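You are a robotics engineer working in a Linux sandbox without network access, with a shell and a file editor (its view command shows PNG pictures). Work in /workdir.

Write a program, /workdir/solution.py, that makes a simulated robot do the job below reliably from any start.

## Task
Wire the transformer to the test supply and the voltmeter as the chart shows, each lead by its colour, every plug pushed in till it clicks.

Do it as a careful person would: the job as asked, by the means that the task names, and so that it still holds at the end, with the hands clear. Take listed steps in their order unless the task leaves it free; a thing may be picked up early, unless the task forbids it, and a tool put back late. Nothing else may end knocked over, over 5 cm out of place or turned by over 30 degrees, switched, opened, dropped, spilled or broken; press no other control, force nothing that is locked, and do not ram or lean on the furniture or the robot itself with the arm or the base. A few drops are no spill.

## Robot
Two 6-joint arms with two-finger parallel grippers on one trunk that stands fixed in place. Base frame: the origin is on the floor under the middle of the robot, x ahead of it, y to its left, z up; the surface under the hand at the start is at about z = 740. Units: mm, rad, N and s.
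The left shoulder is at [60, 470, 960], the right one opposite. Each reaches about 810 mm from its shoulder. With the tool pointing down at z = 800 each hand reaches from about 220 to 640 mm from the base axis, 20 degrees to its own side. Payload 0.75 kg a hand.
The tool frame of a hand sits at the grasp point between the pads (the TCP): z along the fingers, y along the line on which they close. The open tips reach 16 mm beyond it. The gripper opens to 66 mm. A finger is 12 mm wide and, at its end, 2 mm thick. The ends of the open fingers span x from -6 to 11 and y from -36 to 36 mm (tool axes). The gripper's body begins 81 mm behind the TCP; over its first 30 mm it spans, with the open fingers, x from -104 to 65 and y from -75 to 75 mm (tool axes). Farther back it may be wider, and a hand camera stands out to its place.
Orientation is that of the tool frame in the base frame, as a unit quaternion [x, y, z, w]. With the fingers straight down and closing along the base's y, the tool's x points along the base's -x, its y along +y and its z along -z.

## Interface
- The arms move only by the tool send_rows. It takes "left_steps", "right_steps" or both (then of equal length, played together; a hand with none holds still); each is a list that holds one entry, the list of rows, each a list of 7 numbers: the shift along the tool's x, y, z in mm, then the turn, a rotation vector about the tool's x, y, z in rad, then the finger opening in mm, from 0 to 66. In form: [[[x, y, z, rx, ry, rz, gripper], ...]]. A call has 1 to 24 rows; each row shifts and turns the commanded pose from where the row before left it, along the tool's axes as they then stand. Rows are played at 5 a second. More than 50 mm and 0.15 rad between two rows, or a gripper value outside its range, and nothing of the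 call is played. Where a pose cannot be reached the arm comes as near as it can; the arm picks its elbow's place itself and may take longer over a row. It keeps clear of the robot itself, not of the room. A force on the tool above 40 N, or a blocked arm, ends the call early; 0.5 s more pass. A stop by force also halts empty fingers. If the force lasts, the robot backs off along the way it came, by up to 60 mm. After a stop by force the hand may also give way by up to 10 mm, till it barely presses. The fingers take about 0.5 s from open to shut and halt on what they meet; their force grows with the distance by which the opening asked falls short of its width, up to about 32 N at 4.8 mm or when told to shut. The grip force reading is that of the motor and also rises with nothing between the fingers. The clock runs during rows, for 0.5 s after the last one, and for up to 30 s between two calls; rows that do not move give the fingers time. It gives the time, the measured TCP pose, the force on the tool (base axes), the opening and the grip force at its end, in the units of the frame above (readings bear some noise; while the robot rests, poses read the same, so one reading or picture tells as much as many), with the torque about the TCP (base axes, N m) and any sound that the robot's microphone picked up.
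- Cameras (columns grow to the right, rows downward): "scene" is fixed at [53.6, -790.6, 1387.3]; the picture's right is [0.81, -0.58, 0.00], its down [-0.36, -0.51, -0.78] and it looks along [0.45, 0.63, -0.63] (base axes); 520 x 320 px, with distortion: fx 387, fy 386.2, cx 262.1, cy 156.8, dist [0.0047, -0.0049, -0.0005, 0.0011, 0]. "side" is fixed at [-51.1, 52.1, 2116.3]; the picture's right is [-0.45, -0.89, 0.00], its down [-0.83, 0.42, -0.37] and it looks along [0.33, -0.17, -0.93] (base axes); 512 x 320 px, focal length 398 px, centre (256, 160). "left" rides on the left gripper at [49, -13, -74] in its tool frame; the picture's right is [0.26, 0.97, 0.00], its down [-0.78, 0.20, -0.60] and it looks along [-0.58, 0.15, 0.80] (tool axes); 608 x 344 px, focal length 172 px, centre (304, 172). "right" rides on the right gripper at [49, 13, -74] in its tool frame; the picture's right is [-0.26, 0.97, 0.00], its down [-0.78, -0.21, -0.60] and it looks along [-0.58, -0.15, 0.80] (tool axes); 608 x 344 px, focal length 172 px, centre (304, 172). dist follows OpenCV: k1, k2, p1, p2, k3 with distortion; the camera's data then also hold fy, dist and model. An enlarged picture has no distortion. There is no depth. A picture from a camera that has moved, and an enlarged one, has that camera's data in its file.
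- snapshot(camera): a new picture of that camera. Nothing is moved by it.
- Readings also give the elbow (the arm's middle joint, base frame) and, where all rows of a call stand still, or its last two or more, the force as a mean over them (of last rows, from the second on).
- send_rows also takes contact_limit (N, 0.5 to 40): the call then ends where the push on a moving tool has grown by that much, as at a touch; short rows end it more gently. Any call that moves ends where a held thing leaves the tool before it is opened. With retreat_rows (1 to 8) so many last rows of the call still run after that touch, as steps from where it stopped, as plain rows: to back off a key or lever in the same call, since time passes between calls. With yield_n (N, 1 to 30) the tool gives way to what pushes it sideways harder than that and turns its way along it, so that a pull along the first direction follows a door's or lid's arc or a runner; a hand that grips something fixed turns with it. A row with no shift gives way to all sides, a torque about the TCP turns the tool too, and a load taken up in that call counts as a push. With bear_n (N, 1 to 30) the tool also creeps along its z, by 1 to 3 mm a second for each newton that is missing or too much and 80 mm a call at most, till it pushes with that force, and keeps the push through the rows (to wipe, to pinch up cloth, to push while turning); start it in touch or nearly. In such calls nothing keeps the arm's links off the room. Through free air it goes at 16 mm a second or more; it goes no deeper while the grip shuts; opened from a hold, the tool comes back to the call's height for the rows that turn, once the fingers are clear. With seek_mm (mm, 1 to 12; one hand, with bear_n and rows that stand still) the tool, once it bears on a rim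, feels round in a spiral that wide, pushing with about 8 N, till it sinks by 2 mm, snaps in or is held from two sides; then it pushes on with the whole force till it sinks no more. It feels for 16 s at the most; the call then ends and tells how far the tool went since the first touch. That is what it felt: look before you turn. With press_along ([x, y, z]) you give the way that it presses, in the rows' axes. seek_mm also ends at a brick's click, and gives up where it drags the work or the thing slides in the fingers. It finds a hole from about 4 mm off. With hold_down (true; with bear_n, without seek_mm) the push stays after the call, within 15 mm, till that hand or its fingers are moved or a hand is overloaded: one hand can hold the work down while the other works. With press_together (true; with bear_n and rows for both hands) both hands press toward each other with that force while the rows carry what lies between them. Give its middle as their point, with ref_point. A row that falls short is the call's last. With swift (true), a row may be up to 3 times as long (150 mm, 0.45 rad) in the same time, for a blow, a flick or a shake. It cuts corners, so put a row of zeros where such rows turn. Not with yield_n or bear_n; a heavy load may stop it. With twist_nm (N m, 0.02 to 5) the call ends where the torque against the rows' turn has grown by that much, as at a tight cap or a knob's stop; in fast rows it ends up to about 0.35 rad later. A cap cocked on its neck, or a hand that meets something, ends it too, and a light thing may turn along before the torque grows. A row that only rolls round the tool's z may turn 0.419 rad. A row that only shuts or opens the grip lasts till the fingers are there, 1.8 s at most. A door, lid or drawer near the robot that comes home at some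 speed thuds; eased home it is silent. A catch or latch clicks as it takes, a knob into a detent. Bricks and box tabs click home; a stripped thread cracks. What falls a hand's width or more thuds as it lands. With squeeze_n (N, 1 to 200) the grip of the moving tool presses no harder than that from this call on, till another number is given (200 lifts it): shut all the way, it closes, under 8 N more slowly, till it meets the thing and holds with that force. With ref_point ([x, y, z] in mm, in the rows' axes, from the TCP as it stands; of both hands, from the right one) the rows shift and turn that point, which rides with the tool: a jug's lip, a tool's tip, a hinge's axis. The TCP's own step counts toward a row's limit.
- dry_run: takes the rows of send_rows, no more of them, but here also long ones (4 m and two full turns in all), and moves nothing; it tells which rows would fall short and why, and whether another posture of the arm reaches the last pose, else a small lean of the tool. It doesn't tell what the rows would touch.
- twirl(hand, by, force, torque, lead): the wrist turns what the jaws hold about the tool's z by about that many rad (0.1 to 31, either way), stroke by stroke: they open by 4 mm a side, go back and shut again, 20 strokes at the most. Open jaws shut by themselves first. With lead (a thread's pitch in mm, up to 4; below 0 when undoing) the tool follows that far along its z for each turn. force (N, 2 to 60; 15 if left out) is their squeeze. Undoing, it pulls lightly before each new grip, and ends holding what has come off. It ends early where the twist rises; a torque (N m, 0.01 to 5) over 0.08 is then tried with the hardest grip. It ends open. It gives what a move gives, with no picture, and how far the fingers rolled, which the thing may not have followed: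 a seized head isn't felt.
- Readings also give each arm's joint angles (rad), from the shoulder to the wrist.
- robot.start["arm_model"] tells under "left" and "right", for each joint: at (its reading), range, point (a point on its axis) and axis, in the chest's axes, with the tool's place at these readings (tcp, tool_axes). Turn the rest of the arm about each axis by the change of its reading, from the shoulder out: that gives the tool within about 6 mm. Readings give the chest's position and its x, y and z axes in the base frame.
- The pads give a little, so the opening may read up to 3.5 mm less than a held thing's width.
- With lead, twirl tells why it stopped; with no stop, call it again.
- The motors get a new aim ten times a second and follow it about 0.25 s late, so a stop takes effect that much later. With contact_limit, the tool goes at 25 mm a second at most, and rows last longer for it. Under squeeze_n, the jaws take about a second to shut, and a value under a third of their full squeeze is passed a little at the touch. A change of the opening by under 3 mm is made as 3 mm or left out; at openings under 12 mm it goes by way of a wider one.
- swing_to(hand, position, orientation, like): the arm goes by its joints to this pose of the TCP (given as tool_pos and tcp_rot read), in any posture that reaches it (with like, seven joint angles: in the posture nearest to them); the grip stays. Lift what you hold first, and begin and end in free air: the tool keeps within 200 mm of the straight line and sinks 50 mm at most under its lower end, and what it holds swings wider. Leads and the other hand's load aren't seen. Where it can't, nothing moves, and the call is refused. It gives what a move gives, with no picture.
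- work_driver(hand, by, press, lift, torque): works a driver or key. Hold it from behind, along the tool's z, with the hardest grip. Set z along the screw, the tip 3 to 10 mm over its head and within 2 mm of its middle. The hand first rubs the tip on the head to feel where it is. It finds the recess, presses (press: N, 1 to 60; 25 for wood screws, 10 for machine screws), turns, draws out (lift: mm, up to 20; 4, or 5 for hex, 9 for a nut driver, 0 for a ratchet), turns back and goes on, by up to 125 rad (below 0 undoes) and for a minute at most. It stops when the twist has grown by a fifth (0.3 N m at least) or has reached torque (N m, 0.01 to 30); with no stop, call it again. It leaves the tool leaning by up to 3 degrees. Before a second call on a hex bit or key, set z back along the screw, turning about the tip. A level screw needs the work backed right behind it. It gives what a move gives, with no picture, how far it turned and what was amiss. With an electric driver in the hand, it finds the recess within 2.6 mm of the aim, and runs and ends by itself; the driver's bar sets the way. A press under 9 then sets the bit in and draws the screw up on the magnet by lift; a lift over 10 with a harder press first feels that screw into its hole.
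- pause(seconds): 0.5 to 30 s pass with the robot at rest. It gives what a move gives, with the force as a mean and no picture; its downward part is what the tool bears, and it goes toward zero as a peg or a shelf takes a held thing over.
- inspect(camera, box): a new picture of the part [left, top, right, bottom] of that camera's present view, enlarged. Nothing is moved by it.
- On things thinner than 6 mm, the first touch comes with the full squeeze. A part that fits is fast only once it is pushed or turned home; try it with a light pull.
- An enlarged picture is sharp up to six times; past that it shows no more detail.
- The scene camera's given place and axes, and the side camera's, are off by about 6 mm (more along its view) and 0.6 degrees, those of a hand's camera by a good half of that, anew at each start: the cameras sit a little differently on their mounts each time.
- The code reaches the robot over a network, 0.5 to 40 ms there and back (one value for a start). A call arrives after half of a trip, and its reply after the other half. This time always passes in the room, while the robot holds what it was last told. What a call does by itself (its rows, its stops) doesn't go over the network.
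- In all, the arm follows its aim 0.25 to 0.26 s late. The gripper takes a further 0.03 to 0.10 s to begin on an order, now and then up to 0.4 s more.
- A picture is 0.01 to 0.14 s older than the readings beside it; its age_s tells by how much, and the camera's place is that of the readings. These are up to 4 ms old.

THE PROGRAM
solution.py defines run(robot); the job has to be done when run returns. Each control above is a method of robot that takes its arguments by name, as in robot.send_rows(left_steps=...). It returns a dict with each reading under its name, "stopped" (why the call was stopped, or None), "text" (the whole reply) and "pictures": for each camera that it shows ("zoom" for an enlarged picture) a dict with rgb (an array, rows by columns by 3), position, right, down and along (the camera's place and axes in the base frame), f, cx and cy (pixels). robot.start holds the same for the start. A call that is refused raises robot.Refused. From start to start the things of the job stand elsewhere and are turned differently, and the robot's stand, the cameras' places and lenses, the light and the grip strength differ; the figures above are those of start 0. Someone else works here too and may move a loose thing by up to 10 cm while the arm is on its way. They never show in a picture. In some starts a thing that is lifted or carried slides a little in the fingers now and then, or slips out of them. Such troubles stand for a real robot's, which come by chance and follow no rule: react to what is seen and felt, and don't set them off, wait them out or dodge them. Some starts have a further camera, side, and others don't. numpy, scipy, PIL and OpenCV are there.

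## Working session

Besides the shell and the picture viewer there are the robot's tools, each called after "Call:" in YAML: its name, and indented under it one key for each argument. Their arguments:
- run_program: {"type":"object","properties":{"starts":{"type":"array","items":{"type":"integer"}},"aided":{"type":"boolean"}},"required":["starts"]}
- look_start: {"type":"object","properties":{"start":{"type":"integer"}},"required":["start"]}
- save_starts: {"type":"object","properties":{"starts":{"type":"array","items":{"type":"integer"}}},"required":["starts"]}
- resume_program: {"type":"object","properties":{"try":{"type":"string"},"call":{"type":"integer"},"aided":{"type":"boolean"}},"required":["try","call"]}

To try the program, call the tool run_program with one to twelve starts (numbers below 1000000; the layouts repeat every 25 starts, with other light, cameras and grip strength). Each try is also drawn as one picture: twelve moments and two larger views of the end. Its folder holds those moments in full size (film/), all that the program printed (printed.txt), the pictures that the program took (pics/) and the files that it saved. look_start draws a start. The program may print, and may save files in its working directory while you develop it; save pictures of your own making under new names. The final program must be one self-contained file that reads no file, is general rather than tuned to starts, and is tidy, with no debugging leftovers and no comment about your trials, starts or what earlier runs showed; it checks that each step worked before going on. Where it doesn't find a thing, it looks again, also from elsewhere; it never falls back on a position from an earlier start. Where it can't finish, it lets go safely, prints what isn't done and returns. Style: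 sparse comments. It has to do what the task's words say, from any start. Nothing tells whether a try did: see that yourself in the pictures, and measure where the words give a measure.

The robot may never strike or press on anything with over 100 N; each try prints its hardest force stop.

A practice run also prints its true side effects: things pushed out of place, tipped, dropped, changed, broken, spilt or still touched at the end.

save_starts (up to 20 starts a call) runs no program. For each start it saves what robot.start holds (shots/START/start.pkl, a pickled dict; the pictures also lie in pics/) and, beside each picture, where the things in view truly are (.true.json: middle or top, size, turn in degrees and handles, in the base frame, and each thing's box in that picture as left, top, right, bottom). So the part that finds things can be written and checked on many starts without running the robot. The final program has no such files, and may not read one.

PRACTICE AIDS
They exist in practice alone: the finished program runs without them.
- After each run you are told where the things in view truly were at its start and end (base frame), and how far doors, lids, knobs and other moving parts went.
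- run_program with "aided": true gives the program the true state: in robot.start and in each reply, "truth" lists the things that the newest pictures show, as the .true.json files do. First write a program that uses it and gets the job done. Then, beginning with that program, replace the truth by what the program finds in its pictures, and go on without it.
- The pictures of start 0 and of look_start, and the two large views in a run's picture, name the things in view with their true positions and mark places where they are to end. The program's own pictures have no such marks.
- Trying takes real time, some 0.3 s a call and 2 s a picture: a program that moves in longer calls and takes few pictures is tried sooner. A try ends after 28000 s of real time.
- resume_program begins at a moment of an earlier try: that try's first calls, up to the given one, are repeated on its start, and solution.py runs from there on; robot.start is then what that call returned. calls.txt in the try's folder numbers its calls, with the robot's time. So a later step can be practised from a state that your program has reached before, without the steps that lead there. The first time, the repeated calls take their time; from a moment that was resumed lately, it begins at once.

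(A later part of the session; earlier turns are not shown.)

```bash
cd /workdir/dev; cat src/s1_geom.py src/s2_view.py
```

```text
"""Wire the transformer to the test supply and the voltmeter.

Work is done in the bench frame: the origin lies on the table under the middle of the
transformer's panel, x runs into the panels, y to the left, z up.
"""
import itertools

import cv2
import numpy as np
from scipy.ndimage import gaussian_filter1d
from scipy.spatial.transform import Rotation

CHART = {
    'brown': ('supply L', 'primary 230 V'),
    'blue': ('supply N', 'primary 0'),
    'green': ('supply earth', 'transformer earth'),
    'black': ('voltmeter COM', 'secondary 0'),
    'red': ('voltmeter V', 'secondary 24 V'),
}

# Instrument fronts: socket -> (instrument, y)
SOCKETS = {
    'supply L': ('supply', 255.8), 'supply N': ('supply', 217.8), 'supply earth': ('supply', 179.9),
    'transformer earth': ('transformer', 95.), 'primary 0': ('transformer', 59.),
    'primary 230 V': ('transformer', 23.), 'secondary 0': ('transformer', -23.),
    'secondary 12 V': ('transformer', -59.), 'secondary 24 V': ('transformer', -95.),
    'voltmeter COM': ('voltmeter', -182.), 'voltmeter V': ('voltmeter', -222.),
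}
WANTED = {socket: colour for colour, sockets in CHART.items() for socket in sockets}
GROUPS = (('voltmeter V', 'voltmeter COM'), ('secondary 24 V', 'secondary 0'),
          ('primary 230 V', 'primary 0', 'transformer earth'), ('supply earth', 'supply N', 'supply L'))
SOCKET_Z = 48.
TABLE_Z = 740.

# Plug, along its axis from the front of its body
PIN, BODY, CONE, FLAT = 13.3, 30., 9.3, 6.47

X, Y, Z = np.eye(3)
rng = np.random.default_rng(0)


def rx(a):
    c, s = np.cos(a), np.sin(a)
    return np.array([[1, 0, 0], [0, c, -s], [0, s, c]])


def ry(a):
    c, s = np.cos(a), np.sin(a)
    return np.array([[c, 0, s], [0, 1, 0], [-s, 0, c]])


def rz(a):
    c, s = np.cos(a), np.sin(a)
    return np.array([[c, -s, 0], [s, c, 0], [0, 0, 1]])


def rot(v):
    return Rotation.from_rotvec(v).as_matrix()


def rotvec(R):
    return Rotation.from_matrix(R).as_rotvec()


def norm(v):
    return np.linalg.norm(v, axis=-1)


def unit(v):
    return v / (norm(v)[..., None] + 1e-12)


def ramp(x, lo, hi):
    return np.clip((x - lo) / (hi - lo), 0, 1)


def wrap(a):
    return (a + np.pi) % (2 * np.pi) - np.pi


def hand_axes(tilt, yaw=0., roll=0.):
    """Fingers down and leaning forward by tilt, the camera in front (degrees)."""
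    tilt, yaw, roll = np.radians([tilt, yaw, roll])
    return rz(yaw) @ rx(roll) @ ry(np.pi - tilt) @ rz(np.pi)


# ---------------------------------------------------------------- pictures

# A finger in tool axes, y counted outward from its pad
FINGER_TIP = np.array([[8.5, 0, 16], [8.5, 2.7, 16], [-1, 0, 16], [-1, 2.7, 16],
                       [20, 0, -38], [20, 24, -38], [-20, 0, -38], [-20, 24, -38]])
FINGER_ROOT = np.array([[x, y, z] for x, z in ((21, -38), (31, -49), (29, -60), (22, -70),
                                               (-24, -58), (-20, -38)) for y in (0, 26)])


def finger(points, gap, side):
    return (points + [0, gap / 2, 0]) * [1, side, 1]


def sample(image, uv):
    shape = uv.shape[:-1]
    uv = uv.reshape(-1, shape[-1], 2).astype(np.float32)
    out = cv2.remap(image, uv, None, cv2.INTER_LINEAR, borderMode=cv2.BORDER_REPLICATE)
    return out.reshape(shape + image.shape[2:])


class View:
    """A hand camera's picture; t and R place the camera (right, down, along)."""

    def __init__(self, picture, t, R):
        self.rgb = picture['rgb'].astype(np.float32)
        self.gray = self.rgb.mean(2)
        self.f = picture['f']
        self.c = np.array([picture['cx'], picture['cy']]) - .5
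        self.t, self.R = t, R
        self.mask = np.zeros(self.gray.shape, np.uint8)
        self.mask[2:-2, 2:-2] = 1

    def project(self, P, t=None, R=None):
        t, R = (self.t, self.R) if t is None else (t, R)
        d = (P - t[..., None, :]) @ R
        return self.c + self.f * d[..., :2] / np.maximum(d[..., 2:], 1)

    def ray(self, uv):
        return unit(self.R @ np.r_[(uv - self.c) / self.f, 1])

    def move(self, x):
        self.t, self.R = self.t + x[3:], rot(x[:3]) @ self.R

    def hide(self, P, margin=0.):
        """Mask out the convex hull of these points."""
        if ((P - self.t) @ self.R[:, 2]).min() < 3:
            return
        hull = cv2.convexHull(np.clip(self.project(P), -3e4, 3e4).round().astype(np.int32))
        cv2.fillConvexPoly(self.mask, hull, 0)
        cv2.polylines(self.mask, [hull], True, 0, max(1, int(2 * margin * self.f)))

    def shows(self, uv):
        rows, cols = self.mask.shape
        return self.mask[np.clip(uv[..., 1], 0, rows - 1).astype(int),
                         np.clip(uv[..., 0], 0, cols - 1).astype(int)] > 0


def image_normals(view, P, T, N):
    """Pixels of edge points P with tangents T, their normals towards N, and px/mm across."""
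    uv = view.project(P)
    n = unit(view.project(P + .1 * T) - uv)[:, ::-1] * [1, -1]
    scale = 10 * (n * (view.project(P + .1 * N) - uv)).sum(1)
    return uv, n * np.where(scale < 0, -1, 1)[:, None], abs(scale)


def profiles(image, uv, n, reach):
    at = np.arange(-reach - 6, reach + 6.1, .5)
    line = uv[:, None] + at[:, None] * n[:, None]
    along = (n[:, ::-1] * [1, -1])[:, None]
    return at, sum(sample(image, line + k * along) for k in (-1, 0, 1)) / 3


def peaks(at, response, reach):
    """Place and height of the best peak near the middle of each profile."""
    i = np.arange(len(response))
    j = (response * np.exp(-.5 * (at / reach) ** 2))[:, 12:-12].argmax(1) + 12
    for _ in range(2):
        j = j + (response[i, j + 1] > response[i, j]) - (response[i, j - 1] > response[i, j])
    a, b, c = response[i, j - 1], response[i, j], response[i, j + 1]
    return at[j] + .5 * np.clip(.5 * (a - c) / np.minimum(a - 2 * b + c, -1e-6), -1, 1), b


def search(score, cov, rounds, first=1200):
    """Cross-entropy search for the best score(samples, round) under a Gaussian prior."""
    mean, spread, prior = np.zeros(len(cov)), cov, np.linalg.inv(cov)
    for k in range(rounds):
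        xs = mean + rng.standard_normal((first if k < 2 else 400, len(cov))) @ np.linalg.cholesky(spread).T
        s = score(xs, k)
        best = np.argsort(.003 * ((xs @ prior) * xs).sum(1) - s)[:35]
        mean, spread = xs[best].mean(0), 1.6 * np.cov(xs[best].T) + .08 * spread
    return mean, s[best].mean()


class Edges:
    """Points on known edges: steps from dark to bright along N, or bright ridges."""

    def __init__(self):
        self.P, self.T, self.N = np.zeros((3, 0, 3))
        self.step, self.weight, self.part = np.zeros(0, bool), np.zeros(0), np.zeros(0, str)

    def add(self, P, T, N, step, weight, part):
        for name, value in dict(P=P, T=T + 0 * P, N=N + 0 * P, step=[step] * len(P),
                                weight=[weight] * len(P), part=[part] * len(P)).items():
            setattr(self, name, np.concatenate([getattr(self, name), value]))

    def line(self, a, b, N, count, part='', step=True, weight=1.):
        a, b = np.array(a, float), np.array(b, float)
        self.add(a + np.outer((np.arange(count) + .5) / count, b - a), unit(b - a), N, step, weight, part)

    def ring(self, centre, radius, count, part, step=False):
        a = np.arange(count) * 2 * np.pi / count
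        N = np.c_[0 * a, np.cos(a), np.sin(a)]
        self.add(centre + radius * N, np.cross(X, N), N, step, 1., part)

    def slide(self, view, reach):
        """Turn the view by the picture shift that lays these edges best on the picture's."""
        uv, n, scale = image_normals(view, self.P, self.T, self.N)
        ok = view.shows(uv)
        if ok.sum() < 30:
            return
        uv, n, s = uv[ok], n[ok], max(1., .4 * np.median(scale[ok]))
        gy, gx = np.gradient(cv2.GaussianBlur(np.log(view.gray + 15), (0, 0), s))
        (gxy, gxx), gyy = np.gradient(gx), np.gradient(gy)[0]
        at = np.arange(-reach, reach + .1, max(.8 * s, reach / 25))
        shifts = np.stack(np.meshgrid(at, at), -1).reshape(-1, 1, 2)
        slope = (sample(np.dstack([gx, gy]), uv + shifts) * n).sum(-1)
        bend = (sample(np.dstack([gxx, 2 * gxy, gyy]), uv + shifts)
                * np.c_[n[:, 0] ** 2, n[:, 0] * n[:, 1], n[:, 1] ** 2]).sum(-1)
        fit = np.tanh(np.where(self.step[ok], 6 * s * slope, -12 * s * s * bend)).sum(1)
        view.move(np.r_[np.cross(view.ray(uv.mean(0) + shifts[fit.argmax(), 0]), view.ray(uv.mean(0))), 0, 0, 0])

    def fit(self, view, cov, reaches=(6, 5, 4, 3, 2.5, 2)):
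        """Move the view onto the edges. Returns the points that fit, those in sight, the information."""
        prior, x = np.linalg.inv(cov), np.zeros(6)
        steps = np.diag([1e-4] * 3 + [1e-2] * 3)
        for reach in reaches:
            uv, n, scale = image_normals(view, self.P, self.T, self.N)
            seen = view.shows(uv)
            if seen.sum() < 12:
                return seen & False, seen, np.zeros((6, 6))
            at, values = profiles(view.gray, uv, n, reach)
            s = 2 * max(1., .3 * np.median(scale[seen]))
            d, height = peaks(at, np.where(self.step[:, None], s * gaussian_filter1d(values, s, order=1),
                                           -s * s * gaussian_filter1d(values, s, order=2)), reach)
            ok, found = seen & (height > 2) & (abs(d) < reach), uv + d[:, None] * n
            for _ in range(3):
                uv = view.project(self.P)
                r = ((found - uv) * n).sum(1)
                moved = view.project(self.P, view.t + steps[:, 3:], rot(steps[:, :3]) @ view.R)
                J = (((moved - uv) * n).sum(-1) / steps.sum(1)[:, None]).T
                w = 4 * ok * self.weight / (1 + (4 * r / reach) ** 2) ** 2
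                H = J.T @ (J * w[:, None])
                dx = np.linalg.solve(H + prior, J.T @ (w * r) - prior @ x)
                x += dx
                view.move(dx)
        return ok & (abs(r) < 1.2), seen, H


def finger_edges(gap):
    e = Edges()
    for side in (-1, 1):
        for a, b, N, count in (((8.73, 3.14, 15), (15.9, 16.93, -19), X, 14),
                               ((-1.18, .13, 15), (-13.27, 3.47, -19), -X, 14),
                               ((5.7, .12, 16.15), (-.8, .1, 16), Z, 8)):
            e.line(*finger(np.array([a, b]), gap, side), N, count)
    return e


def panel_edges():
    e = Edges()
    radius = {'supply': 8.14, 'transformer': 8.82, 'voltmeter': 8.58}
    for part, y in SOCKETS.values():
        e.ring(np.array([0, y, SOCKET_Z]), radius[part], 36, part, step=part == 'supply')
        e.ring(np.array([-.4, y, SOCKET_Z]), 2.54, 18, part)
    e.line((0, 0, 26), (0, 0, 78), Y, 16, 'transformer', step=False)
    e.line((.84, 110, 1.1), (.84, -110, 1.1), -Z, 36, 'transformer', weight=.3)
    for y, N in ((-157.8, -Y), (-246.3, Y)):
        e.line((0, y, 77), (0, y, 131), N, 12, 'voltmeter')
    for z, N in ((75.7, Z), (134.4, -Z)):
        e.line((0, -162, z), (0, -244, z), N, 16, 'voltmeter')
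    e.line((.63, -160, 1.6), (.63, -248, 1.6), -Z, 16, 'voltmeter', weight=.3)
    for y, N in ((281.2, -Y), (154.3, Y)):
        e.line((.3, y, 7), (.3, y, 109), N, 16, 'supply', weight=.3)
    for z, N in ((2, Z), (114.8, -Z)):
        e.line((.3, 275, z), (.3, 158, z), N, 18, 'supply', weight=.3)
    return e


def panel_sketch():
    """The fronts' rough colours at 1 px/mm, and where the sketch holds."""
    image, known = np.zeros((165, 580, 3), np.float32), np.zeros((165, 580), np.float32)
    for y0, y1, z0, z1, colour in (
            (285, -260, -14, 0, (130, 145, 115)), (281, 154, 0, 113, (165, 160, 145)),
            (116, -116, 0, 92, (135, 70, 25)), (-152, -252, 0, 135, (35, 38, 33)),
            (-158, -246, 74, 132, (170, 165, 150)), (275, 160, 96, 106, (110, 108, 100)),
            (78, 8, 72, 83, (165, 130, 100)), (-14, -104, 72, 83, (165, 130, 100)),
            (112, -110, 56, 66, (150, 100, 65)), (-164, -244, 13, 21, (95, 95, 90)),
            (-170, -228, 56, 66, (75, 75, 70))):
        image[150 - z1:150 - z0, 300 - y0:300 - y1] = colour
        known[150 - z1:150 - z0, 300 - y0:300 - y1] = 1
    for _, y in SOCKETS.values():
        cv2.circle(image, (int(300 - y), int(152 - SOCKET_Z)), 8, (45, 48, 45), -1)
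    cv2.circle(image, (125, 66), 11, (50, 35, 32), -1)
    return image, known


PANEL = panel_edges()


def match_sketch(view, cov):
    """Move the view so that the fronts' colours lie roughly right. Returns the correlation."""
    def features(rgb):
        log = np.log(rgb + 12).astype(np.float32)
        return np.dstack([log.mean(2), 2.4 * (log[..., 0] - log[..., 1])])

    image, known = panel_sketch()
    sketch, picture = features(image) * known[..., None], features(view.rgb)
    r, c = np.nonzero(known)
    P = np.c_[0 * r, 299.5 - c, 151.5 - r].astype(np.float32)
    seen = np.nonzero(view.shows(view.project(P)))[0]
    if len(seen) < 3000:
        return 0.
    k = rng.choice(seen, 450, replace=False)
    r, c, P = r[k], c[k], P[k]
    scale = view.f / norm(P - view.t).mean()
    blurs = (8, 7, 5, 4, 4, 3, 3, 2, 2, 2, 1.5, 1.5)

    def score(xs, k):
        a = cv2.GaussianBlur(sketch, (0, 0), blurs[k])[r, c] / cv2.GaussianBlur(known, (0, 0), blurs[k])[r, c, None]
        uv = view.project(P, (view.t + xs[:, 3:]).astype(np.float32), (rot(xs[:, :3]) @ view.R).astype(np.float32))
        b = sample(cv2.GaussianBlur(picture, (0, 0), .7 * blurs[k] * scale), uv)
        w = view.shows(uv)[..., None].astype(np.float32)
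        n = w.sum(1, keepdims=True) + 1e-3
        a, b = ((v - (v * w).sum(1, keepdims=True) / n) * w for v in (a, b))
        return ((a * b).sum((1, 2)) / np.sqrt((a * a).sum((1, 2)) * (b * b).sum((1, 2)) + 1e-6)
                * np.minimum(1, n[:, 0, 0] / 330))

    x, value = search(score, cov, len(blurs), 2000)
    view.move(x)
    return value
```

```bash
cd /workdir/dev; cat src/s3_plug.py
```

```text
# ---------------------------------------------------------------- plugs

HUES = {'green': -133, 'blue': 120}


def table_colour(view):
    v, u = np.mgrid[4:view.mask.shape[0]:8, 4:view.mask.shape[1]:8]
    uv = np.c_[u.ravel(), v.ravel()]
    d = np.c_[(uv - view.c) / view.f, np.ones(len(uv))] @ view.R.T
    P = view.t - d * view.t[2] / np.minimum(d[:, 2:], -1e-3)
    rgb = view.rgb[uv[:, 1], uv[:, 0]]
    ok = (view.shows(uv) & (P[:, 0] > -300) & (P[:, 0] < -3) & (abs(P[:, 1]) < 550)
          & (rgb.min(1) > .65 * rgb.max(1)) & (rgb.max(1) > 60))
    if ok.sum() < 30:
        return np.array([150., 158., 137.])
    level = rgb[ok].mean(1)
    return np.median(rgb[ok] / level[:, None], 0) * np.percentile(level, 60)


def likeness(rgb, colour):
    """How much each pixel, given relative to the table's colour, looks like this lead."""
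    top = rgb.max(-1)
    a, b = ((rgb[..., k] - rgb[..., 1]) / (top + .1) for k in (0, 2))
    chroma = np.hypot(a, b)
    if colour == 'black':
        tint = ramp(a + .4 * b, .0, .06)
        return ramp(chroma, .27, .17) * ramp(top - .35 * tint, .62, .3)
    hue = np.degrees(np.arctan2(b, a))
    # Bright light pales brown toward red's hue, but red is then the stronger colour.
    redder = hue + 13 + 28 * (np.clip(chroma, .42, .75) - .42)
    if colour == 'red':
        return ramp(chroma, .12, .28) * ramp(redder, -3, 3) * ramp(hue, 30, 15)
    if colour == 'brown':
        return ramp(chroma, .12, .25) * ramp(redder, 3, -3) * ramp(hue, -72, -59)
    return ramp(chroma, .12, .28) * ramp(abs(hue - HUES[colour]), 26, 16)


class Plug:
    """A plug's pose: p is the middle of the body's front, A's first column the pin's way."""

    def __init__(self, colour, p, A, score=0.):
        self.colour, self.p, self.A, self.score = colour, p, A, score

    @property
    def axis(self):
        return self.A[:, 0]

    @property
    def yaw(self):
        return np.degrees(np.arctan2(self.axis[1], self.axis[0]))

    def at(self, s):
        return self.p + np.multiply.outer(s, self.axis)

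    def into(self, p, R):
        return Plug(self.colour, R.T @ (self.p - p), R.T @ self.A, self.score)

    def out_of(self, p, R):
        return Plug(self.colour, R @ self.p + p, R @ self.A, self.score)

    def moved(self, x):
        """Turned and shifted in its own axes, about the middle of the body."""
        A = self.A @ rot(x[:3])
        return Plug(self.colour, self.at(-BODY / 2) + self.A @ x[3:] + BODY / 2 * A[:, 0], A, self.score)

    def hull(self, radius=7.5, ends=(1, -BODY - CONE)):
        return np.array([self.p + self.A @ [s, radius * np.cos(a), radius * np.sin(a)]
                         for s in ends for a in np.arange(8) * np.pi / 4])

    def plausible(self):
        return self.score > .45 and self.fit > .55 or self.score > .72 and self.fit > .35


def plug_pattern():
    """Points (along, across) on and beside a plug, with weights for its colour."""
    body = np.linspace(-BODY + 2.5, -2.5, 7)
    groups = (([(s, w) for s in body for w in (-4.7, -1.7, 1.7, 4.7)], .8),
              ([(-BODY - s, 0) for s in (2, 5, 8, 11)], .2),
              ([(s, w) for s in body for w in (-9, 9)], -.5),
              ([(s, w) for s in (2.5, 5) for w in (-4.5, 4.5)], -.3),
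              ([(s, 0) for s in (4, 7, 10)], -.1),
              ([(-BODY - s, w) for s in (3, 6) for w in (-6.5, 6.5)], -.2))
    return (np.array([p for points, _ in groups for p in points]),
            np.array([w / len(points) for points, w in groups for _ in points]))


PATTERN, PATTERN_WEIGHT = plug_pattern()
MAP_X, MAP_Y, MAP_STEP = -380., -620., 1.5
MAP_POINTS = np.stack(np.meshgrid(MAP_X + MAP_STEP * np.arange(400), MAP_Y + MAP_STEP * np.arange(827),
                                  [FLAT], indexing='ij'), -1)[:, :, 0].astype(np.float32)


def top_view(view):
    """The picture laid out on the table, in units of the table's colour, and its px/mm there."""
    uv = view.project(MAP_POINTS, view.t.astype(np.float32), view.R.astype(np.float32))
    ray = MAP_POINTS - view.t
    depth = np.maximum(ray @ view.R[:, 2], 1)
    detail = view.f / depth * view.t[2] / norm(ray) * view.shows(uv)
    return sample(view.rgb, uv) / table_colour(view).astype(np.float32), detail


def lying_plugs(rgb, known, colour, least=.52):
    """Plugs of one colour in a top view, the best first."""
    rows, cols = np.nonzero(known)
    if not len(rows):
        return []
    window = np.s_[rows.min():rows.max() + 1, cols.min():cols.max() + 1]
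    like = np.where(known, likeness(rgb, colour), .35)[window].astype(np.float32)
    best, way = np.zeros_like(like), np.zeros_like(like)
    for yaw in np.radians(np.arange(0, 360, 10)):
        kernel = np.zeros((41, 41), np.float32)
        at = ((PATTERN + [BODY / 2, 0]) @ rz(yaw)[:2, :2].T / MAP_STEP + 20).round().astype(int)
        np.add.at(kernel, tuple(at.T), PATTERN_WEIGHT)
        value = cv2.filter2D(like, -1, kernel)
        way[value > best] = yaw
        best = np.maximum(best, value)
    best *= known[window]
    plugs = []
    while best.max() > least and len(plugs) < 5:
        i, j = np.unravel_index(best.argmax(), best.shape)
        A = rz(way[i, j])
        plugs.append(Plug(colour, MAP_POINTS[window][i, j] + BODY / 2 * A[:, 0], A, float(best[i, j])))
        cv2.circle(best, (int(j), int(i)), 7, 0, -1)
        ends = [(int(j + s * A[1, 0]), int(i + s * A[0, 0])) for s in (-16, 12)]
        cv2.line(best, *ends, 0, 9)
    return plugs


def plug_outline(plug, eye):
    """Edge points in the plug's axes as seen from eye."""
    eye = plug.A.T @ (eye - plug.p)
    a = (np.arange(8) + .5) * np.pi / 4
    corner = FLAT / np.cos(np.pi / 8) * np.c_[0 * a, np.cos(a), np.sin(a)]
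    face = np.c_[0 * a, np.cos(a - np.pi / 8), np.sin(a - np.pi / 8)]
    lit = (face @ eye - FLAT) / norm(eye) > .14
    across = unit(np.cross(X, eye))
    e = Edges()
    for k in range(8):
        c, d = corner[k], corner[k - 1]
        if lit[k] != lit[(k + 1) % 8]:
            e.line(c - 1.5 * X, c - (BODY - 3) * X, c, 20, 'side')
        elif lit[k] and min(unit(eye) @ face[k], unit(eye) @ face[(k + 1) % 8]) > .35:
            e.line(c - 1.5 * X, c - (BODY - 1.5) * X, across, 10, 'facet', weight=.5)
        for s, way, cover, part in ((0, 1, 2.8, 'front'), (-BODY, -1, 4.8, 'rear')):
            if lit[k] != (way * (eye[0] - s) > 0):
                for u in (.2, .4, .6, .8):
                    P = .94 * (d + u * (c - d)) + s * X
                    if abs(P @ across) > cover:
                        e.add(P[None], unit(c - d), way * X, True, 1.5, part)
    for side in (-1, 1):
        w = side * across
        e.line(3 * X + 1.7 * w, (PIN - 2.5) * X + 1.7 * w, w, 8, 'pin', weight=.5)
    e.line(PIN * X - .5 * across, PIN * X + .5 * across, X, 3, 'tip')
    return e


def outline_in(view, plug):
    e = plug_outline(plug, view.t)
    return e, *image_normals(view, plug.p + e.P @ plug.A.T, e.T @ plug.A.T, e.N @ plug.A.T)[:2]


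def fit_plug(view, plug, sigma):
    """The plug's pose that fits the picture, near the given one. sigma: degrees, mm in its axes."""
    sigma = np.r_[np.radians(sigma[:3]), sigma[3:]]
    rgb = view.rgb / table_colour(view).astype(np.float32)
    like = likeness(cv2.GaussianBlur(rgb, (0, 0), .8), plug.colour).astype(np.float32)
    like[view.mask == 0] = .4
    scale = view.f / ((plug.at(-BODY / 2) - view.t) @ view.R[:, 2])
    outline, _, normals = outline_in(view, plug)
    share = dict(side=.25, facet=0, front=.3, rear=.05, pin=.15, tip=.1)
    if not view.shows(view.project(plug.at(np.array([0., 6.])))).any():
        share['rear'] = .3
    weight = np.array([share[part] / (outline.part == part).sum() for part in outline.part])

    def colour_score(xs, blur):
        axis = rot(xs[:, :3])[:, :, 0] @ plug.A.T
        middle = plug.at(-BODY / 2) + xs[:, 3:] @ plug.A.T
        across = unit(np.cross(axis, view.t - middle))
        P = middle[:, None] + (PATTERN[:, :1] + BODY / 2) * axis[:, None] + PATTERN[:, 1:] * across[:, None]
        return sample(cv2.GaussianBlur(like, (0, 0), blur), view.project(P)) @ PATTERN_WEIGHT

    def score(xs, k):
        blur = max(1., scale * .75 ** k * 1.6)
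        gy, gx = np.gradient(cv2.GaussianBlur(np.log(rgb + .15), (0, 0), blur), axis=(0, 1))
        P = (outline.P + BODY / 2 * X) @ rot(xs[:, :3]).transpose(0, 2, 1) + xs[:, None, 3:]
        uv = view.project(plug.at(-BODY / 2) + P @ plug.A.T)
        slope = norm(sample(gx, uv) * normals[:, :1] + sample(gy, uv) * normals[:, 1:])
        return colour_score(xs, 1.5 * blur) + np.where(view.shows(uv), np.tanh(4 * blur * slope), .3) @ weight

    x, _ = search(score, np.diag(sigma ** 2), 7, 1000)
    x[0] = 0
    steps = np.diag([1e-4] * 3 + [1e-2] * 3)
    for reach in (1.5, 1., .7, .5, .4):
        reach = max(2., np.round(2 * reach * scale) / 2)
        e, uv, n = outline_in(view, plug.moved(x))
        at, values = profiles(np.dstack([rgb, like]), uv, n, reach)
        slope = norm(gaussian_filter1d(values[..., :3], 2, 1, order=1))
        drop = ramp(-gaussian_filter1d(values[..., 3], 4, 1, order=1), 0, .05)
        rim = np.isin(e.part, ('side', 'front', 'rear'))
        d, height = peaks(at, slope * np.where(rim[:, None], .25 + .75 * drop, 1), reach)
        d += peaks(*rebase(at, slope, d), 1.)[0]
        found = uv + d[:, None] * n
        seen = view.shows(uv + 2 * n)
        ok = seen & (height > .012) & (abs(d) < reach)
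        for _ in range(3):
            poses = [plug.moved(x + step) for step in np.r_[np.zeros((1, 6)), steps]]
            uvs = np.array([view.project(q.p + e.P @ q.A.T) for q in poses])
            r = ((found - uvs[0]) * n).sum(1)
            J = (((uvs[1:] - uvs[0]) * n).sum(-1) / steps.sum(1)[:, None]).T
            w = ok * e.weight / (1 + (2.5 * r / reach) ** 2) ** 2
            H = J.T @ (J * w[:, None]) + np.diag(sigma ** -2.)
            x += np.linalg.solve(H, J.T @ (w * r) - x / sigma ** 2)
    fitted, good = plug.moved(x), ok & (abs(r) < 1.3)
    fitted.score = float(colour_score(x[None], scale * .7)[0])
    groups = (('side',), ('front',), ('pin', 'tip')) if seen[e.part == 'front'].any() else (('side',), ('rear',))
    fitted.fit = np.mean([good[k].sum() / max(3, seen[k].sum()) for k in (np.isin(e.part, g) for g in groups)])
    fitted.debug = dict(found=found, uv=uvs[0], ok=ok, r=r, n=n, e=e, H=H, x=x, like=like)  # DEV
    return fitted


def plug_in_socket(view, colour, hole):
    """The plug that stands in this hole, judged by its rear half, or None."""
    mask, best = view.mask.copy(), None
    like = likeness(view.rgb / table_colour(view), colour)
    for gap in (.5, 4, 7.5, 11):
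        guess = Plug(colour, hole - gap * X, np.eye(3))
        view.hide(guess.hull(11, (PIN + 2, -6)))
        plug = fit_plug(view, guess, [1, 2, 2, 1.2, 1, .7])
        view.mask = mask.copy()
        plug.score = sample(like, view.project(plug.at(np.linspace(-26, -4, 23)))[None]).mean()
        if plug.score > .4 and plug.fit > (best.fit + .1 if best else .6):
            best = plug
    return best


def rebase(at, response, centre):
    """Short pieces of the profiles round the given places."""
    near = np.arange(-7, 7.1, .5)
    return near, np.array([np.interp(c + near, at, line) for c, line in zip(centre, response)])
```

```bash
cd /workdir/dev; cat src/s4_arm.py src/s5_plan.py
```

```text
# ---------------------------------------------------------------- arms

UPPER_ARM, FOREARM, HAND = np.array([59.55, 0, 300]), 300., 199.7
LOW = np.array([-3.054, -1.815, .035, -3.054, -1.833, -3.054])
HIGH = np.array([3.054, 1.222, 3.107, 3.054, 2.199, 3.054])
# A joint's aim leads it by SAG, and by PLAY in the way that it moves.
SAG = np.array([0, -18, -4, 0, 0, 0]) * 1e-3
PLAY = np.array([4, 18, 9, 3, 6, 3]) * 1e-3
STIFFNESS = np.array([160, 150, 260, 85, 180, 100]) * 1e3
# Spread of: joint zeros, the bench's place, the camera's turn and shift on its mount
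CAL_SIGMA = np.r_[np.radians([1.5, .7, .7, 3.5, 2, 3.5]), 50, 90, 4, np.radians([.35] * 3), 3, 3, 3]
POSE_SIGMA = np.r_[np.radians([.12] * 3), .4, .4, .4]


class Arm:
    def __init__(self, robot, side):
        self.robot, self.side = robot, side
        self.sign = 1 if side == 'left' else -1
        start = robot.start
        self.shoulder = np.round(np.array(start['arm_model'][side]['point'][1]) + start['chest position'])
        self.clicked = False
        self.read(start)
        self.way, self.sag = np.zeros(6), SAG.copy()
        self.aim, self.grip = self.q.copy(), 66.
        p, R = self.nominal(self.q)
        picture = start['pictures'][side]
        u, _, vt = np.linalg.svd(np.array([picture['right'], picture['down'], picture['along']]).T)
        self.mount = R.T @ (picture['position'] - p), R.T @ u @ vt
        self.lens = picture['f'], np.array([picture['cx'], picture['cy']])
        self.prior = np.zeros(15)
        self.prior[6:9] = -510, 0, -TABLE_Z
        self.cal, self.cov = self.prior.copy(), np.diag(CAL_SIGMA ** 2)
        self.mount_info, self.mount_seen = np.zeros((6, 6)), np.zeros(6)
        self.sightings = []

    # kinematics

    def nominal(self, q):
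        R1 = rz(q[0]) @ ry(q[1])
        R2 = R1 @ ry(q[2])
        R = R2 @ rz(q[3]) @ ry(q[4]) @ rz(q[5])
        return self.shoulder + R1 @ UPPER_ARM + FOREARM * R2[:, 2] + HAND * R[:, 2], R

    def jacobian(self, q):
        R1 = rz(q[0]) @ ry(q[1])
        R2 = R1 @ ry(q[2])
        R3 = R2 @ rz(q[3])
        elbow = self.shoulder + R1 @ UPPER_ARM
        wrist = elbow + FOREARM * R2[:, 2]
        z = (R3 @ ry(q[4]))[:, 2]
        axes = np.array([Z, R1[:, 1], R1[:, 1], R2[:, 2], R3[:, 1], z])
        points = np.array([self.shoulder, self.shoulder, elbow, wrist, wrist, wrist])
        return np.r_[np.cross(axes, wrist + HAND * z - points).T, axes.T]

    def pose(self, q=None, cal=None):
        """The tool in the bench frame."""
        q, cal = self.q if q is None else q, self.cal if cal is None else cal
        p, R = self.nominal(q + cal[:6])
        return p + cal[6:9], R

    def camera(self, q=None, cal=None):
        cal = self.cal if cal is None else cal
        p, R = self.pose(q, cal)
        return p + R @ (self.mount[0] + cal[12:]), R @ rot(cal[9:12]) @ self.mount[1]

    def solutions(self, p, R):
        """Joint readings, within their ranges or not, that put the tool at this bench pose."""
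        w = p - self.cal[6:9] - HAND * R[:, 2] - self.shoulder
        upper, offset = norm(UPPER_ARM), np.arctan2(UPPER_ARM[0], UPPER_ARM[2])
        c = (w @ w - upper ** 2 - FOREARM ** 2) / (2 * upper * FOREARM)
        if abs(c) > 1:
            return []
        waist, bend = np.arctan2(w[1], w[0]), np.arccos(c)
        lean = np.arctan2(np.hypot(w[0], w[1]), w[2]) - np.arctan2(FOREARM * np.sin(bend), upper + FOREARM * c)
        M = (rz(waist) @ ry(lean + bend)).T @ R
        pitch = np.arccos(np.clip(M[2, 2], -1, 1))
        return [wrap(np.array([waist, lean - offset, bend + offset, np.arctan2(s * M[1, 2], s * M[0, 2]), s * pitch,
                               np.arctan2(s * M[2, 1], -s * M[2, 0])]) - self.cal[:6]) for s in (1, -1)]

    def nearest(self, p, R, like=None):
        like = self.q if like is None else like
        return min(self.solutions(p, R), key=lambda q: abs(q - like).sum(), default=None)

    def with_wrist(self, p, q):
        """These wrist angles, and the first three joints changed to bring the tool to p."""
        q = q.copy()
        for _ in range(5):
            J = self.jacobian(q)[:3, :3]
            q[:3] += np.linalg.solve(J.T @ J + 100 * np.eye(3), J.T @ (p - self.pose(q)[0]))
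        return q

    # readings and moves

    def read(self, reply):
        self.reply = reply
        self.clicked |= 'snap' in str(reply.get('heard'))
        get = lambda key: np.array(reply[f'{self.side}_{key}'])
        q = np.delete(get('joint angles'), 2) * self.mirror()
        p, R = get('tool_pos'), Rotation.from_quat(get('tcp_rot')).as_matrix()
        weight = np.array([10] * 3 + [1200] * 3)
        p0, R0 = self.nominal(q)
        J = self.jacobian(q) * weight[:, None]
        q = q + np.linalg.solve(J.T @ J + 1e5 * np.eye(6), J.T @ (np.r_[p - p0, rotvec(R @ R0.T)] * weight))
        self.q, self.gap, self.force = q, float(get('finger_gap')), get('force')

    def mirror(self):
        return np.array([-self.sign, 1, 1, -self.sign, 1, -self.sign])

    def play(self, aims, **options):
        """Send these joint aims as rows. Returns False where the arm was stopped."""
        for first in range(0, len(aims), 24):
            part, rows = aims[first:first + 24], []
            p0, R0 = self.nominal(self.aim)
            for aim in part:
                p, R = self.nominal(aim)
                rows.append([*map(float, R0.T @ (p - p0)), *map(float, rotvec(R0.T @ R)), float(self.grip)])
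                p0, R0 = p, R
            self.read(self.robot.send_rows(**{self.side + '_steps': [rows]}, **options))
            if self.reply['stopped'] or 'as far as the arm can' in self.reply['text']:
                self.aim, self.way = self.q.copy(), np.zeros(6)
                return False
            self.aim = part[-1]
        return True

    def follow(self, path, speed=20., **options):
        """Move through these joint readings, leading each joint by its play."""
        path = np.array([self.q, *path])
        poses = [self.nominal(q) for q in path]
        cost = [max(norm(b[0] - a[0]) / speed, norm(rotvec(a[1].T @ b[1])) / .09, abs(dq).max() / .15, 1e-6)
                for a, b, dq in zip(poses, poses[1:], np.diff(path, axis=0))]
        total = np.r_[0, np.cumsum(cost)]
        n = int(np.ceil(total[-1]))
        marks = np.r_[(np.arange(n) + .5) / n, 1] * total[-1] if n > 1 else total[-1:]
        qs = np.array([np.interp(marks, total, column) for column in path.T]).T
        aims, lead, way, last = [], self.aim - self.q, self.way.copy(), self.q.copy()
        for q in qs:
            moves = abs(q - last) > .0012
            turned = moves & (np.sign(q - last) != way)
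            way, last = np.where(turned, np.sign(q - last), way), np.where(moves, q, last)
            lead = np.where(turned | (abs(q - self.q) > .15), self.sag + way * PLAY, lead)
            aims.append(np.clip(q + lead, LOW + .004, HIGH - .004))
        self.way = way
        if not self.play(self.spaced(aims), **options):
            return False
        moved = way * (self.q - qs[max(0, len(qs) - 4)] if len(qs) > 3 else self.q - path[0]) > .012
        if not options and abs(self.aim - self.q).max() < .07:
            self.sag[1:3] += (.4 * moved * (self.aim - self.q - way * PLAY - self.sag))[1:3]
        return True

    def spaced(self, aims):
        out = [self.aim]
        for aim in aims:
            (p0, R0), (p1, R1) = self.nominal(out[-1]), self.nominal(aim)
            n = int(max(norm(p1 - p0) / 45, norm(rotvec(R0.T @ R1)) / .135)) + 1
            out += list(np.linspace(out[-1], aim, n + 1)[1:])
        return out[1:]

    def swing(self, q):
        p, R = self.nominal(q)
        self.read(self.robot.swing_to(
            hand=self.side, position=p.tolist(), orientation=Rotation.from_matrix(R).as_quat().tolist(),
            like=np.insert(q * self.mirror(), 2, 0).tolist()))
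        self.aim, self.way = q.copy(), np.zeros(6)

    def path(self, q, via=()):
        """Postures on the way to q, the tool on straight lines through the via points."""
        points = np.array([self.pose()[0], *via, self.pose(q)[0]])
        total = np.r_[0, np.cumsum(norm(np.diff(points, axis=0)) + 1e-3)]
        shares = np.union1d(np.linspace(0, 1, 17)[1:], total[1:] / total[-1])
        path = [self.with_wrist(np.array([np.interp(u * total[-1], total, c) for c in points.T]),
                                self.q + u * (q - self.q)) for u in shares]
        return path[:-1] + [q]

    def line(self, p, R=None, speed=15., **options):
        """A straight move of the tool."""
        p0, R0 = self.pose()
        turn = np.zeros(3) if R is None else rotvec(R @ R0.T)
        n = int(max(norm(p - p0) / 12, norm(turn) / .08)) + 1
        path = [self.q]
        for u in np.arange(1, n + 1) / n:
            q = self.nearest(p0 + u * (p - p0), rot(u * turn) @ R0, path[-1])
            if q is None:
                return False
            path.append(q)
        return self.follow(path[1:], speed, **options)

    def leading(self, way):
        """The joints' leads that just keep the tool moving this way."""
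        rates = np.linalg.lstsq(self.jacobian(self.q), np.r_[way, 0, 0, 0], rcond=None)[0]
        turned = (abs(rates) > 6e-4) & (np.sign(rates) != self.way)
        self.way = np.where(turned, np.sign(rates), self.way)
        return np.where(turned, self.sag + self.way * PLAY, self.aim - self.q)

    def relax(self):
        self.way = np.zeros(6)
        return self.play(self.spaced([self.q + self.sag]))

    def fingers(self, opening):
        self.grip = opening
        return self.play([self.aim] * 3)

    # pictures and calibration

    def look(self, at=None, width=200):
        """A picture, enlarged round a bench point if one is given."""
        t, R = self.camera()
        if at is None:
            picture = self.robot.snapshot(camera=self.side)['pictures'][self.side]
        else:
            f, c = self.lens
            d = (at - t) @ R
            half = width / 2 * c / c[0]
            middle = np.clip(c + f * d[:2] / max(d[2], 1), half, 2 * c - half)
            box = [int(round(v)) for v in (*(middle - half), *(middle + half))]
            picture = self.robot.inspect(camera=self.side, box=box)['pictures']['zoom']
        view = View(picture, t, R)
        view.open = view.mask.copy()
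        p, R = self.pose()
        for side in (-1, 1):
            for piece in (FINGER_TIP, FINGER_ROOT):
                view.hide(p + finger(piece, self.gap, side) @ R.T, .004 if self.mount_info.any() else .05)
        view.hide(p + np.array([[x, y, -62] for x in (-14, 25) for y in (-85, 85)]) @ R.T)
        return view

    def hidden(self, q, points):
        """How many of these bench points the open fingers would hide from the camera."""
        p, R = self.pose(q)
        t, C = self.mount

        def pixels(P):
            d = (P - t) @ C
            return (d[:, :2] / np.maximum(d[:, 2:], 1)).astype(np.float32)

        hulls = [cv2.convexHull(pixels(finger(FINGER_TIP, 66, side))) for side in (-1, 1)]
        return sum(cv2.pointPolygonTest(hull, tuple(map(float, uv)), True) > -.05
                   for hull in hulls for uv in pixels((points - p) @ R))

    def check_fingers(self, view):
        """Find the camera's place on its mount from the open fingers' edges."""
        edges, pose, mask = finger_edges(self.gap), (view.t, view.R), view.mask
        view.t, view.R, view.mask = *self.mount, view.open
        edges.slide(view, 14)
        ok, seen, H = edges.fit(view, np.diag(CAL_SIGMA[9:] ** 2), (8, 6, 4, 3, 2))
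        if ok.sum() > .8 * len(ok):
            x = np.r_[rotvec(view.R @ self.mount[1].T), view.t - self.mount[0]]
            self.mount_seen, self.mount_info = x, np.linalg.inv(
                np.linalg.inv(H + np.diag(CAL_SIGMA[9:] ** -2.) / 9) + np.diag([1e-6] * 3 + [.1] * 3))
            self.calibrate()
        (view.t, view.R), view.mask = pose, mask

    def camera_slopes(self, q):
        t, R = self.camera(q)
        steps = np.diag(CAL_SIGMA * 1e-3)
        moved = [self.camera(q, self.cal + step) for step in steps]
        turns = rotvec(np.array([m[1] for m in moved]) @ R.T)
        return t, R, (np.c_[turns, np.array([m[0] for m in moved]) - t] / steps.sum(1)[:, None]).T

    def calibrate(self):
        for _ in range(3 if len(self.sightings) < 6 else 1):
            H = np.diag(CAL_SIGMA ** -2.)
            g = H @ (self.prior - self.cal)
            H[9:, 9:] += self.mount_info
            g[9:] += self.mount_info @ (self.mount_seen - self.cal[9:])
            for q, t_seen, R_seen, info in self.sightings:
                t, R, J = self.camera_slopes(q)
                r = np.r_[rotvec(R_seen @ R.T), t_seen - t]
                w = 1 / (1 + r @ info @ r / 25) if len(self.sightings) > 5 else 1
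                H += w * J.T @ info @ J
                g += w * J.T @ info @ r
            self.cov = np.linalg.inv(H)
            self.cal = self.cal + self.cov @ g

    def sight_panels(self, view):
        """Fit the instruments' fronts in the view and learn from it. Returns whether they fit."""
        t, R, J = self.camera_slopes(self.q)
        cov = 2 * J @ self.cov @ J.T + np.diag(4 * POSE_SIGMA ** 2)
        doubt = np.sqrt(np.trace(cov[:3, :3]) + np.trace(cov[3:, 3:]) / (t[0] ** 2 + t[2] ** 2))
        for attempt in range(4 if doubt > .04 else 1):
            view.t, view.R = t, R
            if doubt > .04 and match_sketch(view, cov) < .5:
                continue
            PANEL.slide(view, min(.035, 1.5 * doubt) * view.f)
            ok, seen, H = PANEL.fit(view, cov, (6, 5, 4, 3, 2.5, 2) if doubt > .015 else (4, 3, 2))
            view.fit = ok.sum(), seen.sum(), doubt  # DEV
            if ok.sum() > max(70, (.66 if doubt > .015 else .5) * seen.sum()):
                info = np.linalg.inv(np.linalg.inv(H + np.linalg.inv(cov) / 100) + np.diag(POSE_SIGMA ** 2))
                self.sightings.append((self.q.copy(), view.t, view.R, info))
                self.calibrate()
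                return True
        view.t, view.R = t, R
        return False


# ---------------------------------------------------------------- clearances and grasps

def box_points(x, y, z, spacing=16):
    """Points along the edges of a box."""
    axes = [np.linspace(a, b, int(abs(b - a) / spacing) + 2) for a, b in (x, y, z)]
    P = np.stack(np.meshgrid(*axes), -1).reshape(-1, 3)
    return P[sum(np.isin(P[:, k], ends) * 1 for k, ends in enumerate((x, y, z))) >= 2]


HAND_BODY = np.vstack([box_points((-35, 35), (-75, 75), (-111, -81)),
                       box_points((-110, -40), (-26, 26), (-152, -81)),
                       box_points((35, 68), (-30, 30), (-111, -66)),
                       box_points((-42, 42), (-45, 45), (-240, -111), 30)])
FINGER_BODY = np.vstack([np.linspace(FINGER_TIP[:4], FINGER_TIP[4:], 9).reshape(-1, 3), FINGER_ROOT])
INSTRUMENTS = np.array([[[0, 154, -9], [160, 282, 116]], [[-15, 160, 70], [0, 190, 101]],
                        [[0, -120, -9], [136, 116, 107]], [[0, -254, -9], [90, -150, 139]],
                        [[150, -330, -9], [400, 330, 520]]], float)
PLATFORM_FRONT, PLATFORM_TOP = 172., 835.


def hand_points(gap):
    return np.vstack([HAND_BODY, finger(FINGER_BODY, gap, 1), finger(FINGER_BODY, gap, -1)])


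def box_distance(P, boxes):
    out = np.maximum(boxes[:, None, 0] - P, P - boxes[:, None, 1])
    return (norm(np.maximum(out, 0)) + np.minimum(out.max(-1), 0)).min()


def clearance(arm, q, gap, boxes):
    """How far the hand stays from the boxes, the table and the robot's own stand."""
    p, R = arm.pose(q)
    P = p + hand_points(gap) @ R.T
    base = P - arm.cal[6:9]
    radius = norm(base[:, :2] - arm.shoulder[:2])
    own = min(np.maximum(base[:, 0] - PLATFORM_FRONT, base[:, 2] - PLATFORM_TOP).min(),
              np.maximum(radius - 120, base[:, 2] - 870).min(), (radius - 85).min())
    return min(box_distance(P, boxes), own - 12, P[:len(HAND_BODY), 2].min() - 10)


def strain(q):
    """How awkward a posture is; infinite where it is not to be used."""
    room = np.minimum(q - LOW, HIGH - q)
    if room.min() < .05 or q[2] < .85 or abs(q[4]) < .16:
        return np.inf
    return 12 * max(0, 1.4 - q[2]) ** 2 + 8 * max(0, .35 - abs(q[4])) + 6 * max(0, .2 - room[3:].min())


def posture(arm, p, R, forward=True):
    """The least awkward posture for a pose. The wrist keeps to one winding, so cords don't twist."""
    options = [q for q in arm.solutions(p, R) if not forward or arm.sign * (q[3] + q[5]) > 0]
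    q = min(options, key=lambda q: strain(q) + (0 if forward else abs(q[3])), default=None)
    return q if q is not None and strain(q) < np.inf else None


def stroke(arm, p, R, shift, gap, boxes, margin, forward=True):
    """Postures and cost for coming straight to a pose from p + shift, or None."""
    end = posture(arm, p, R, forward)
    if end is None:
        return None
    qs = [end]
    for u in (.5, 1):
        q = arm.nearest(p + u * shift, R, qs[-1])
        if q is None or strain(q) == np.inf or abs(q - qs[-1]).max() > .7:
            return None
        qs.append(q)
    room = min(clearance(arm, q, gap, boxes) for q in qs[::2])
    if room < margin:
        return None
    return qs[-1], end, max(map(strain, qs)) + .15 * max(0, margin + 8 - room)


OPEN, HOVER, STANDOFF = 26., 45., 40.


class Grasp:
    """A way to take a lying plug: the hand's tilt, its turn off the plug's axis, the place held."""

    def __init__(self, arm, tilt, skew=0., place=-22., forward=True, roll=0.):
        self.arm, self.tilt, self.skew, self.place, self.forward, self.roll = arm, tilt, skew, place, forward, roll
        self.cost = .04 * abs(skew) + .15 * abs(roll) + .06 * abs(place + 22)

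    def pose(self, plug):
        R = hand_axes(self.tilt, plug.yaw + self.skew, self.roll) @ rz(0 if self.forward else np.pi)
        tips = np.vstack([finger(FINGER_TIP[:4], OPEN, side) for side in (-1, 1)])
        height = 1.2 - (tips @ R[2]).min()
        tip, way = np.array([3.75, 0, 16]), unit(np.array([.07, 0, 1]))
        pad = R @ (tip + way * (FLAT - height - R[2] @ tip) / (R[2] @ way))
        return np.r_[plug.at(self.place)[:2] - pad[:2], height], R

    def held(self):
        """Where the plug should lie in the tool's axes once the fingers have shut on it."""
        plug = Plug('', FLAT * Z, np.eye(3))
        return plug.into(*Grasp(self.arm, self.tilt, 0, self.place, self.forward).pose(plug))


def socket_point(name):
    return np.array([0, SOCKETS[name][1], SOCKET_Z])


def holding(held, front, A):
    """The tool's pose that puts the held plug's front there with these axes."""
    R = A @ held.A.T
    return front - R @ held.p, R


def insertions(arm, held, socket, boxes, margin):
    """Ways to push the held plug home, the best first: (cost, roll, posture at the stand-off)."""
    found = []
    for roll in np.radians(np.arange(-20, 41, 5)) * -arm.sign:
        way = stroke(arm, *holding(held, socket_point(socket), rx(roll)), -STANDOFF * X, 20, boxes, margin)
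        if way:
            found.append((way[2] + 2.5 * roll ** 2 + .5 * abs(roll), roll, way[0]))
    return sorted(found, key=lambda f: f[0])
```

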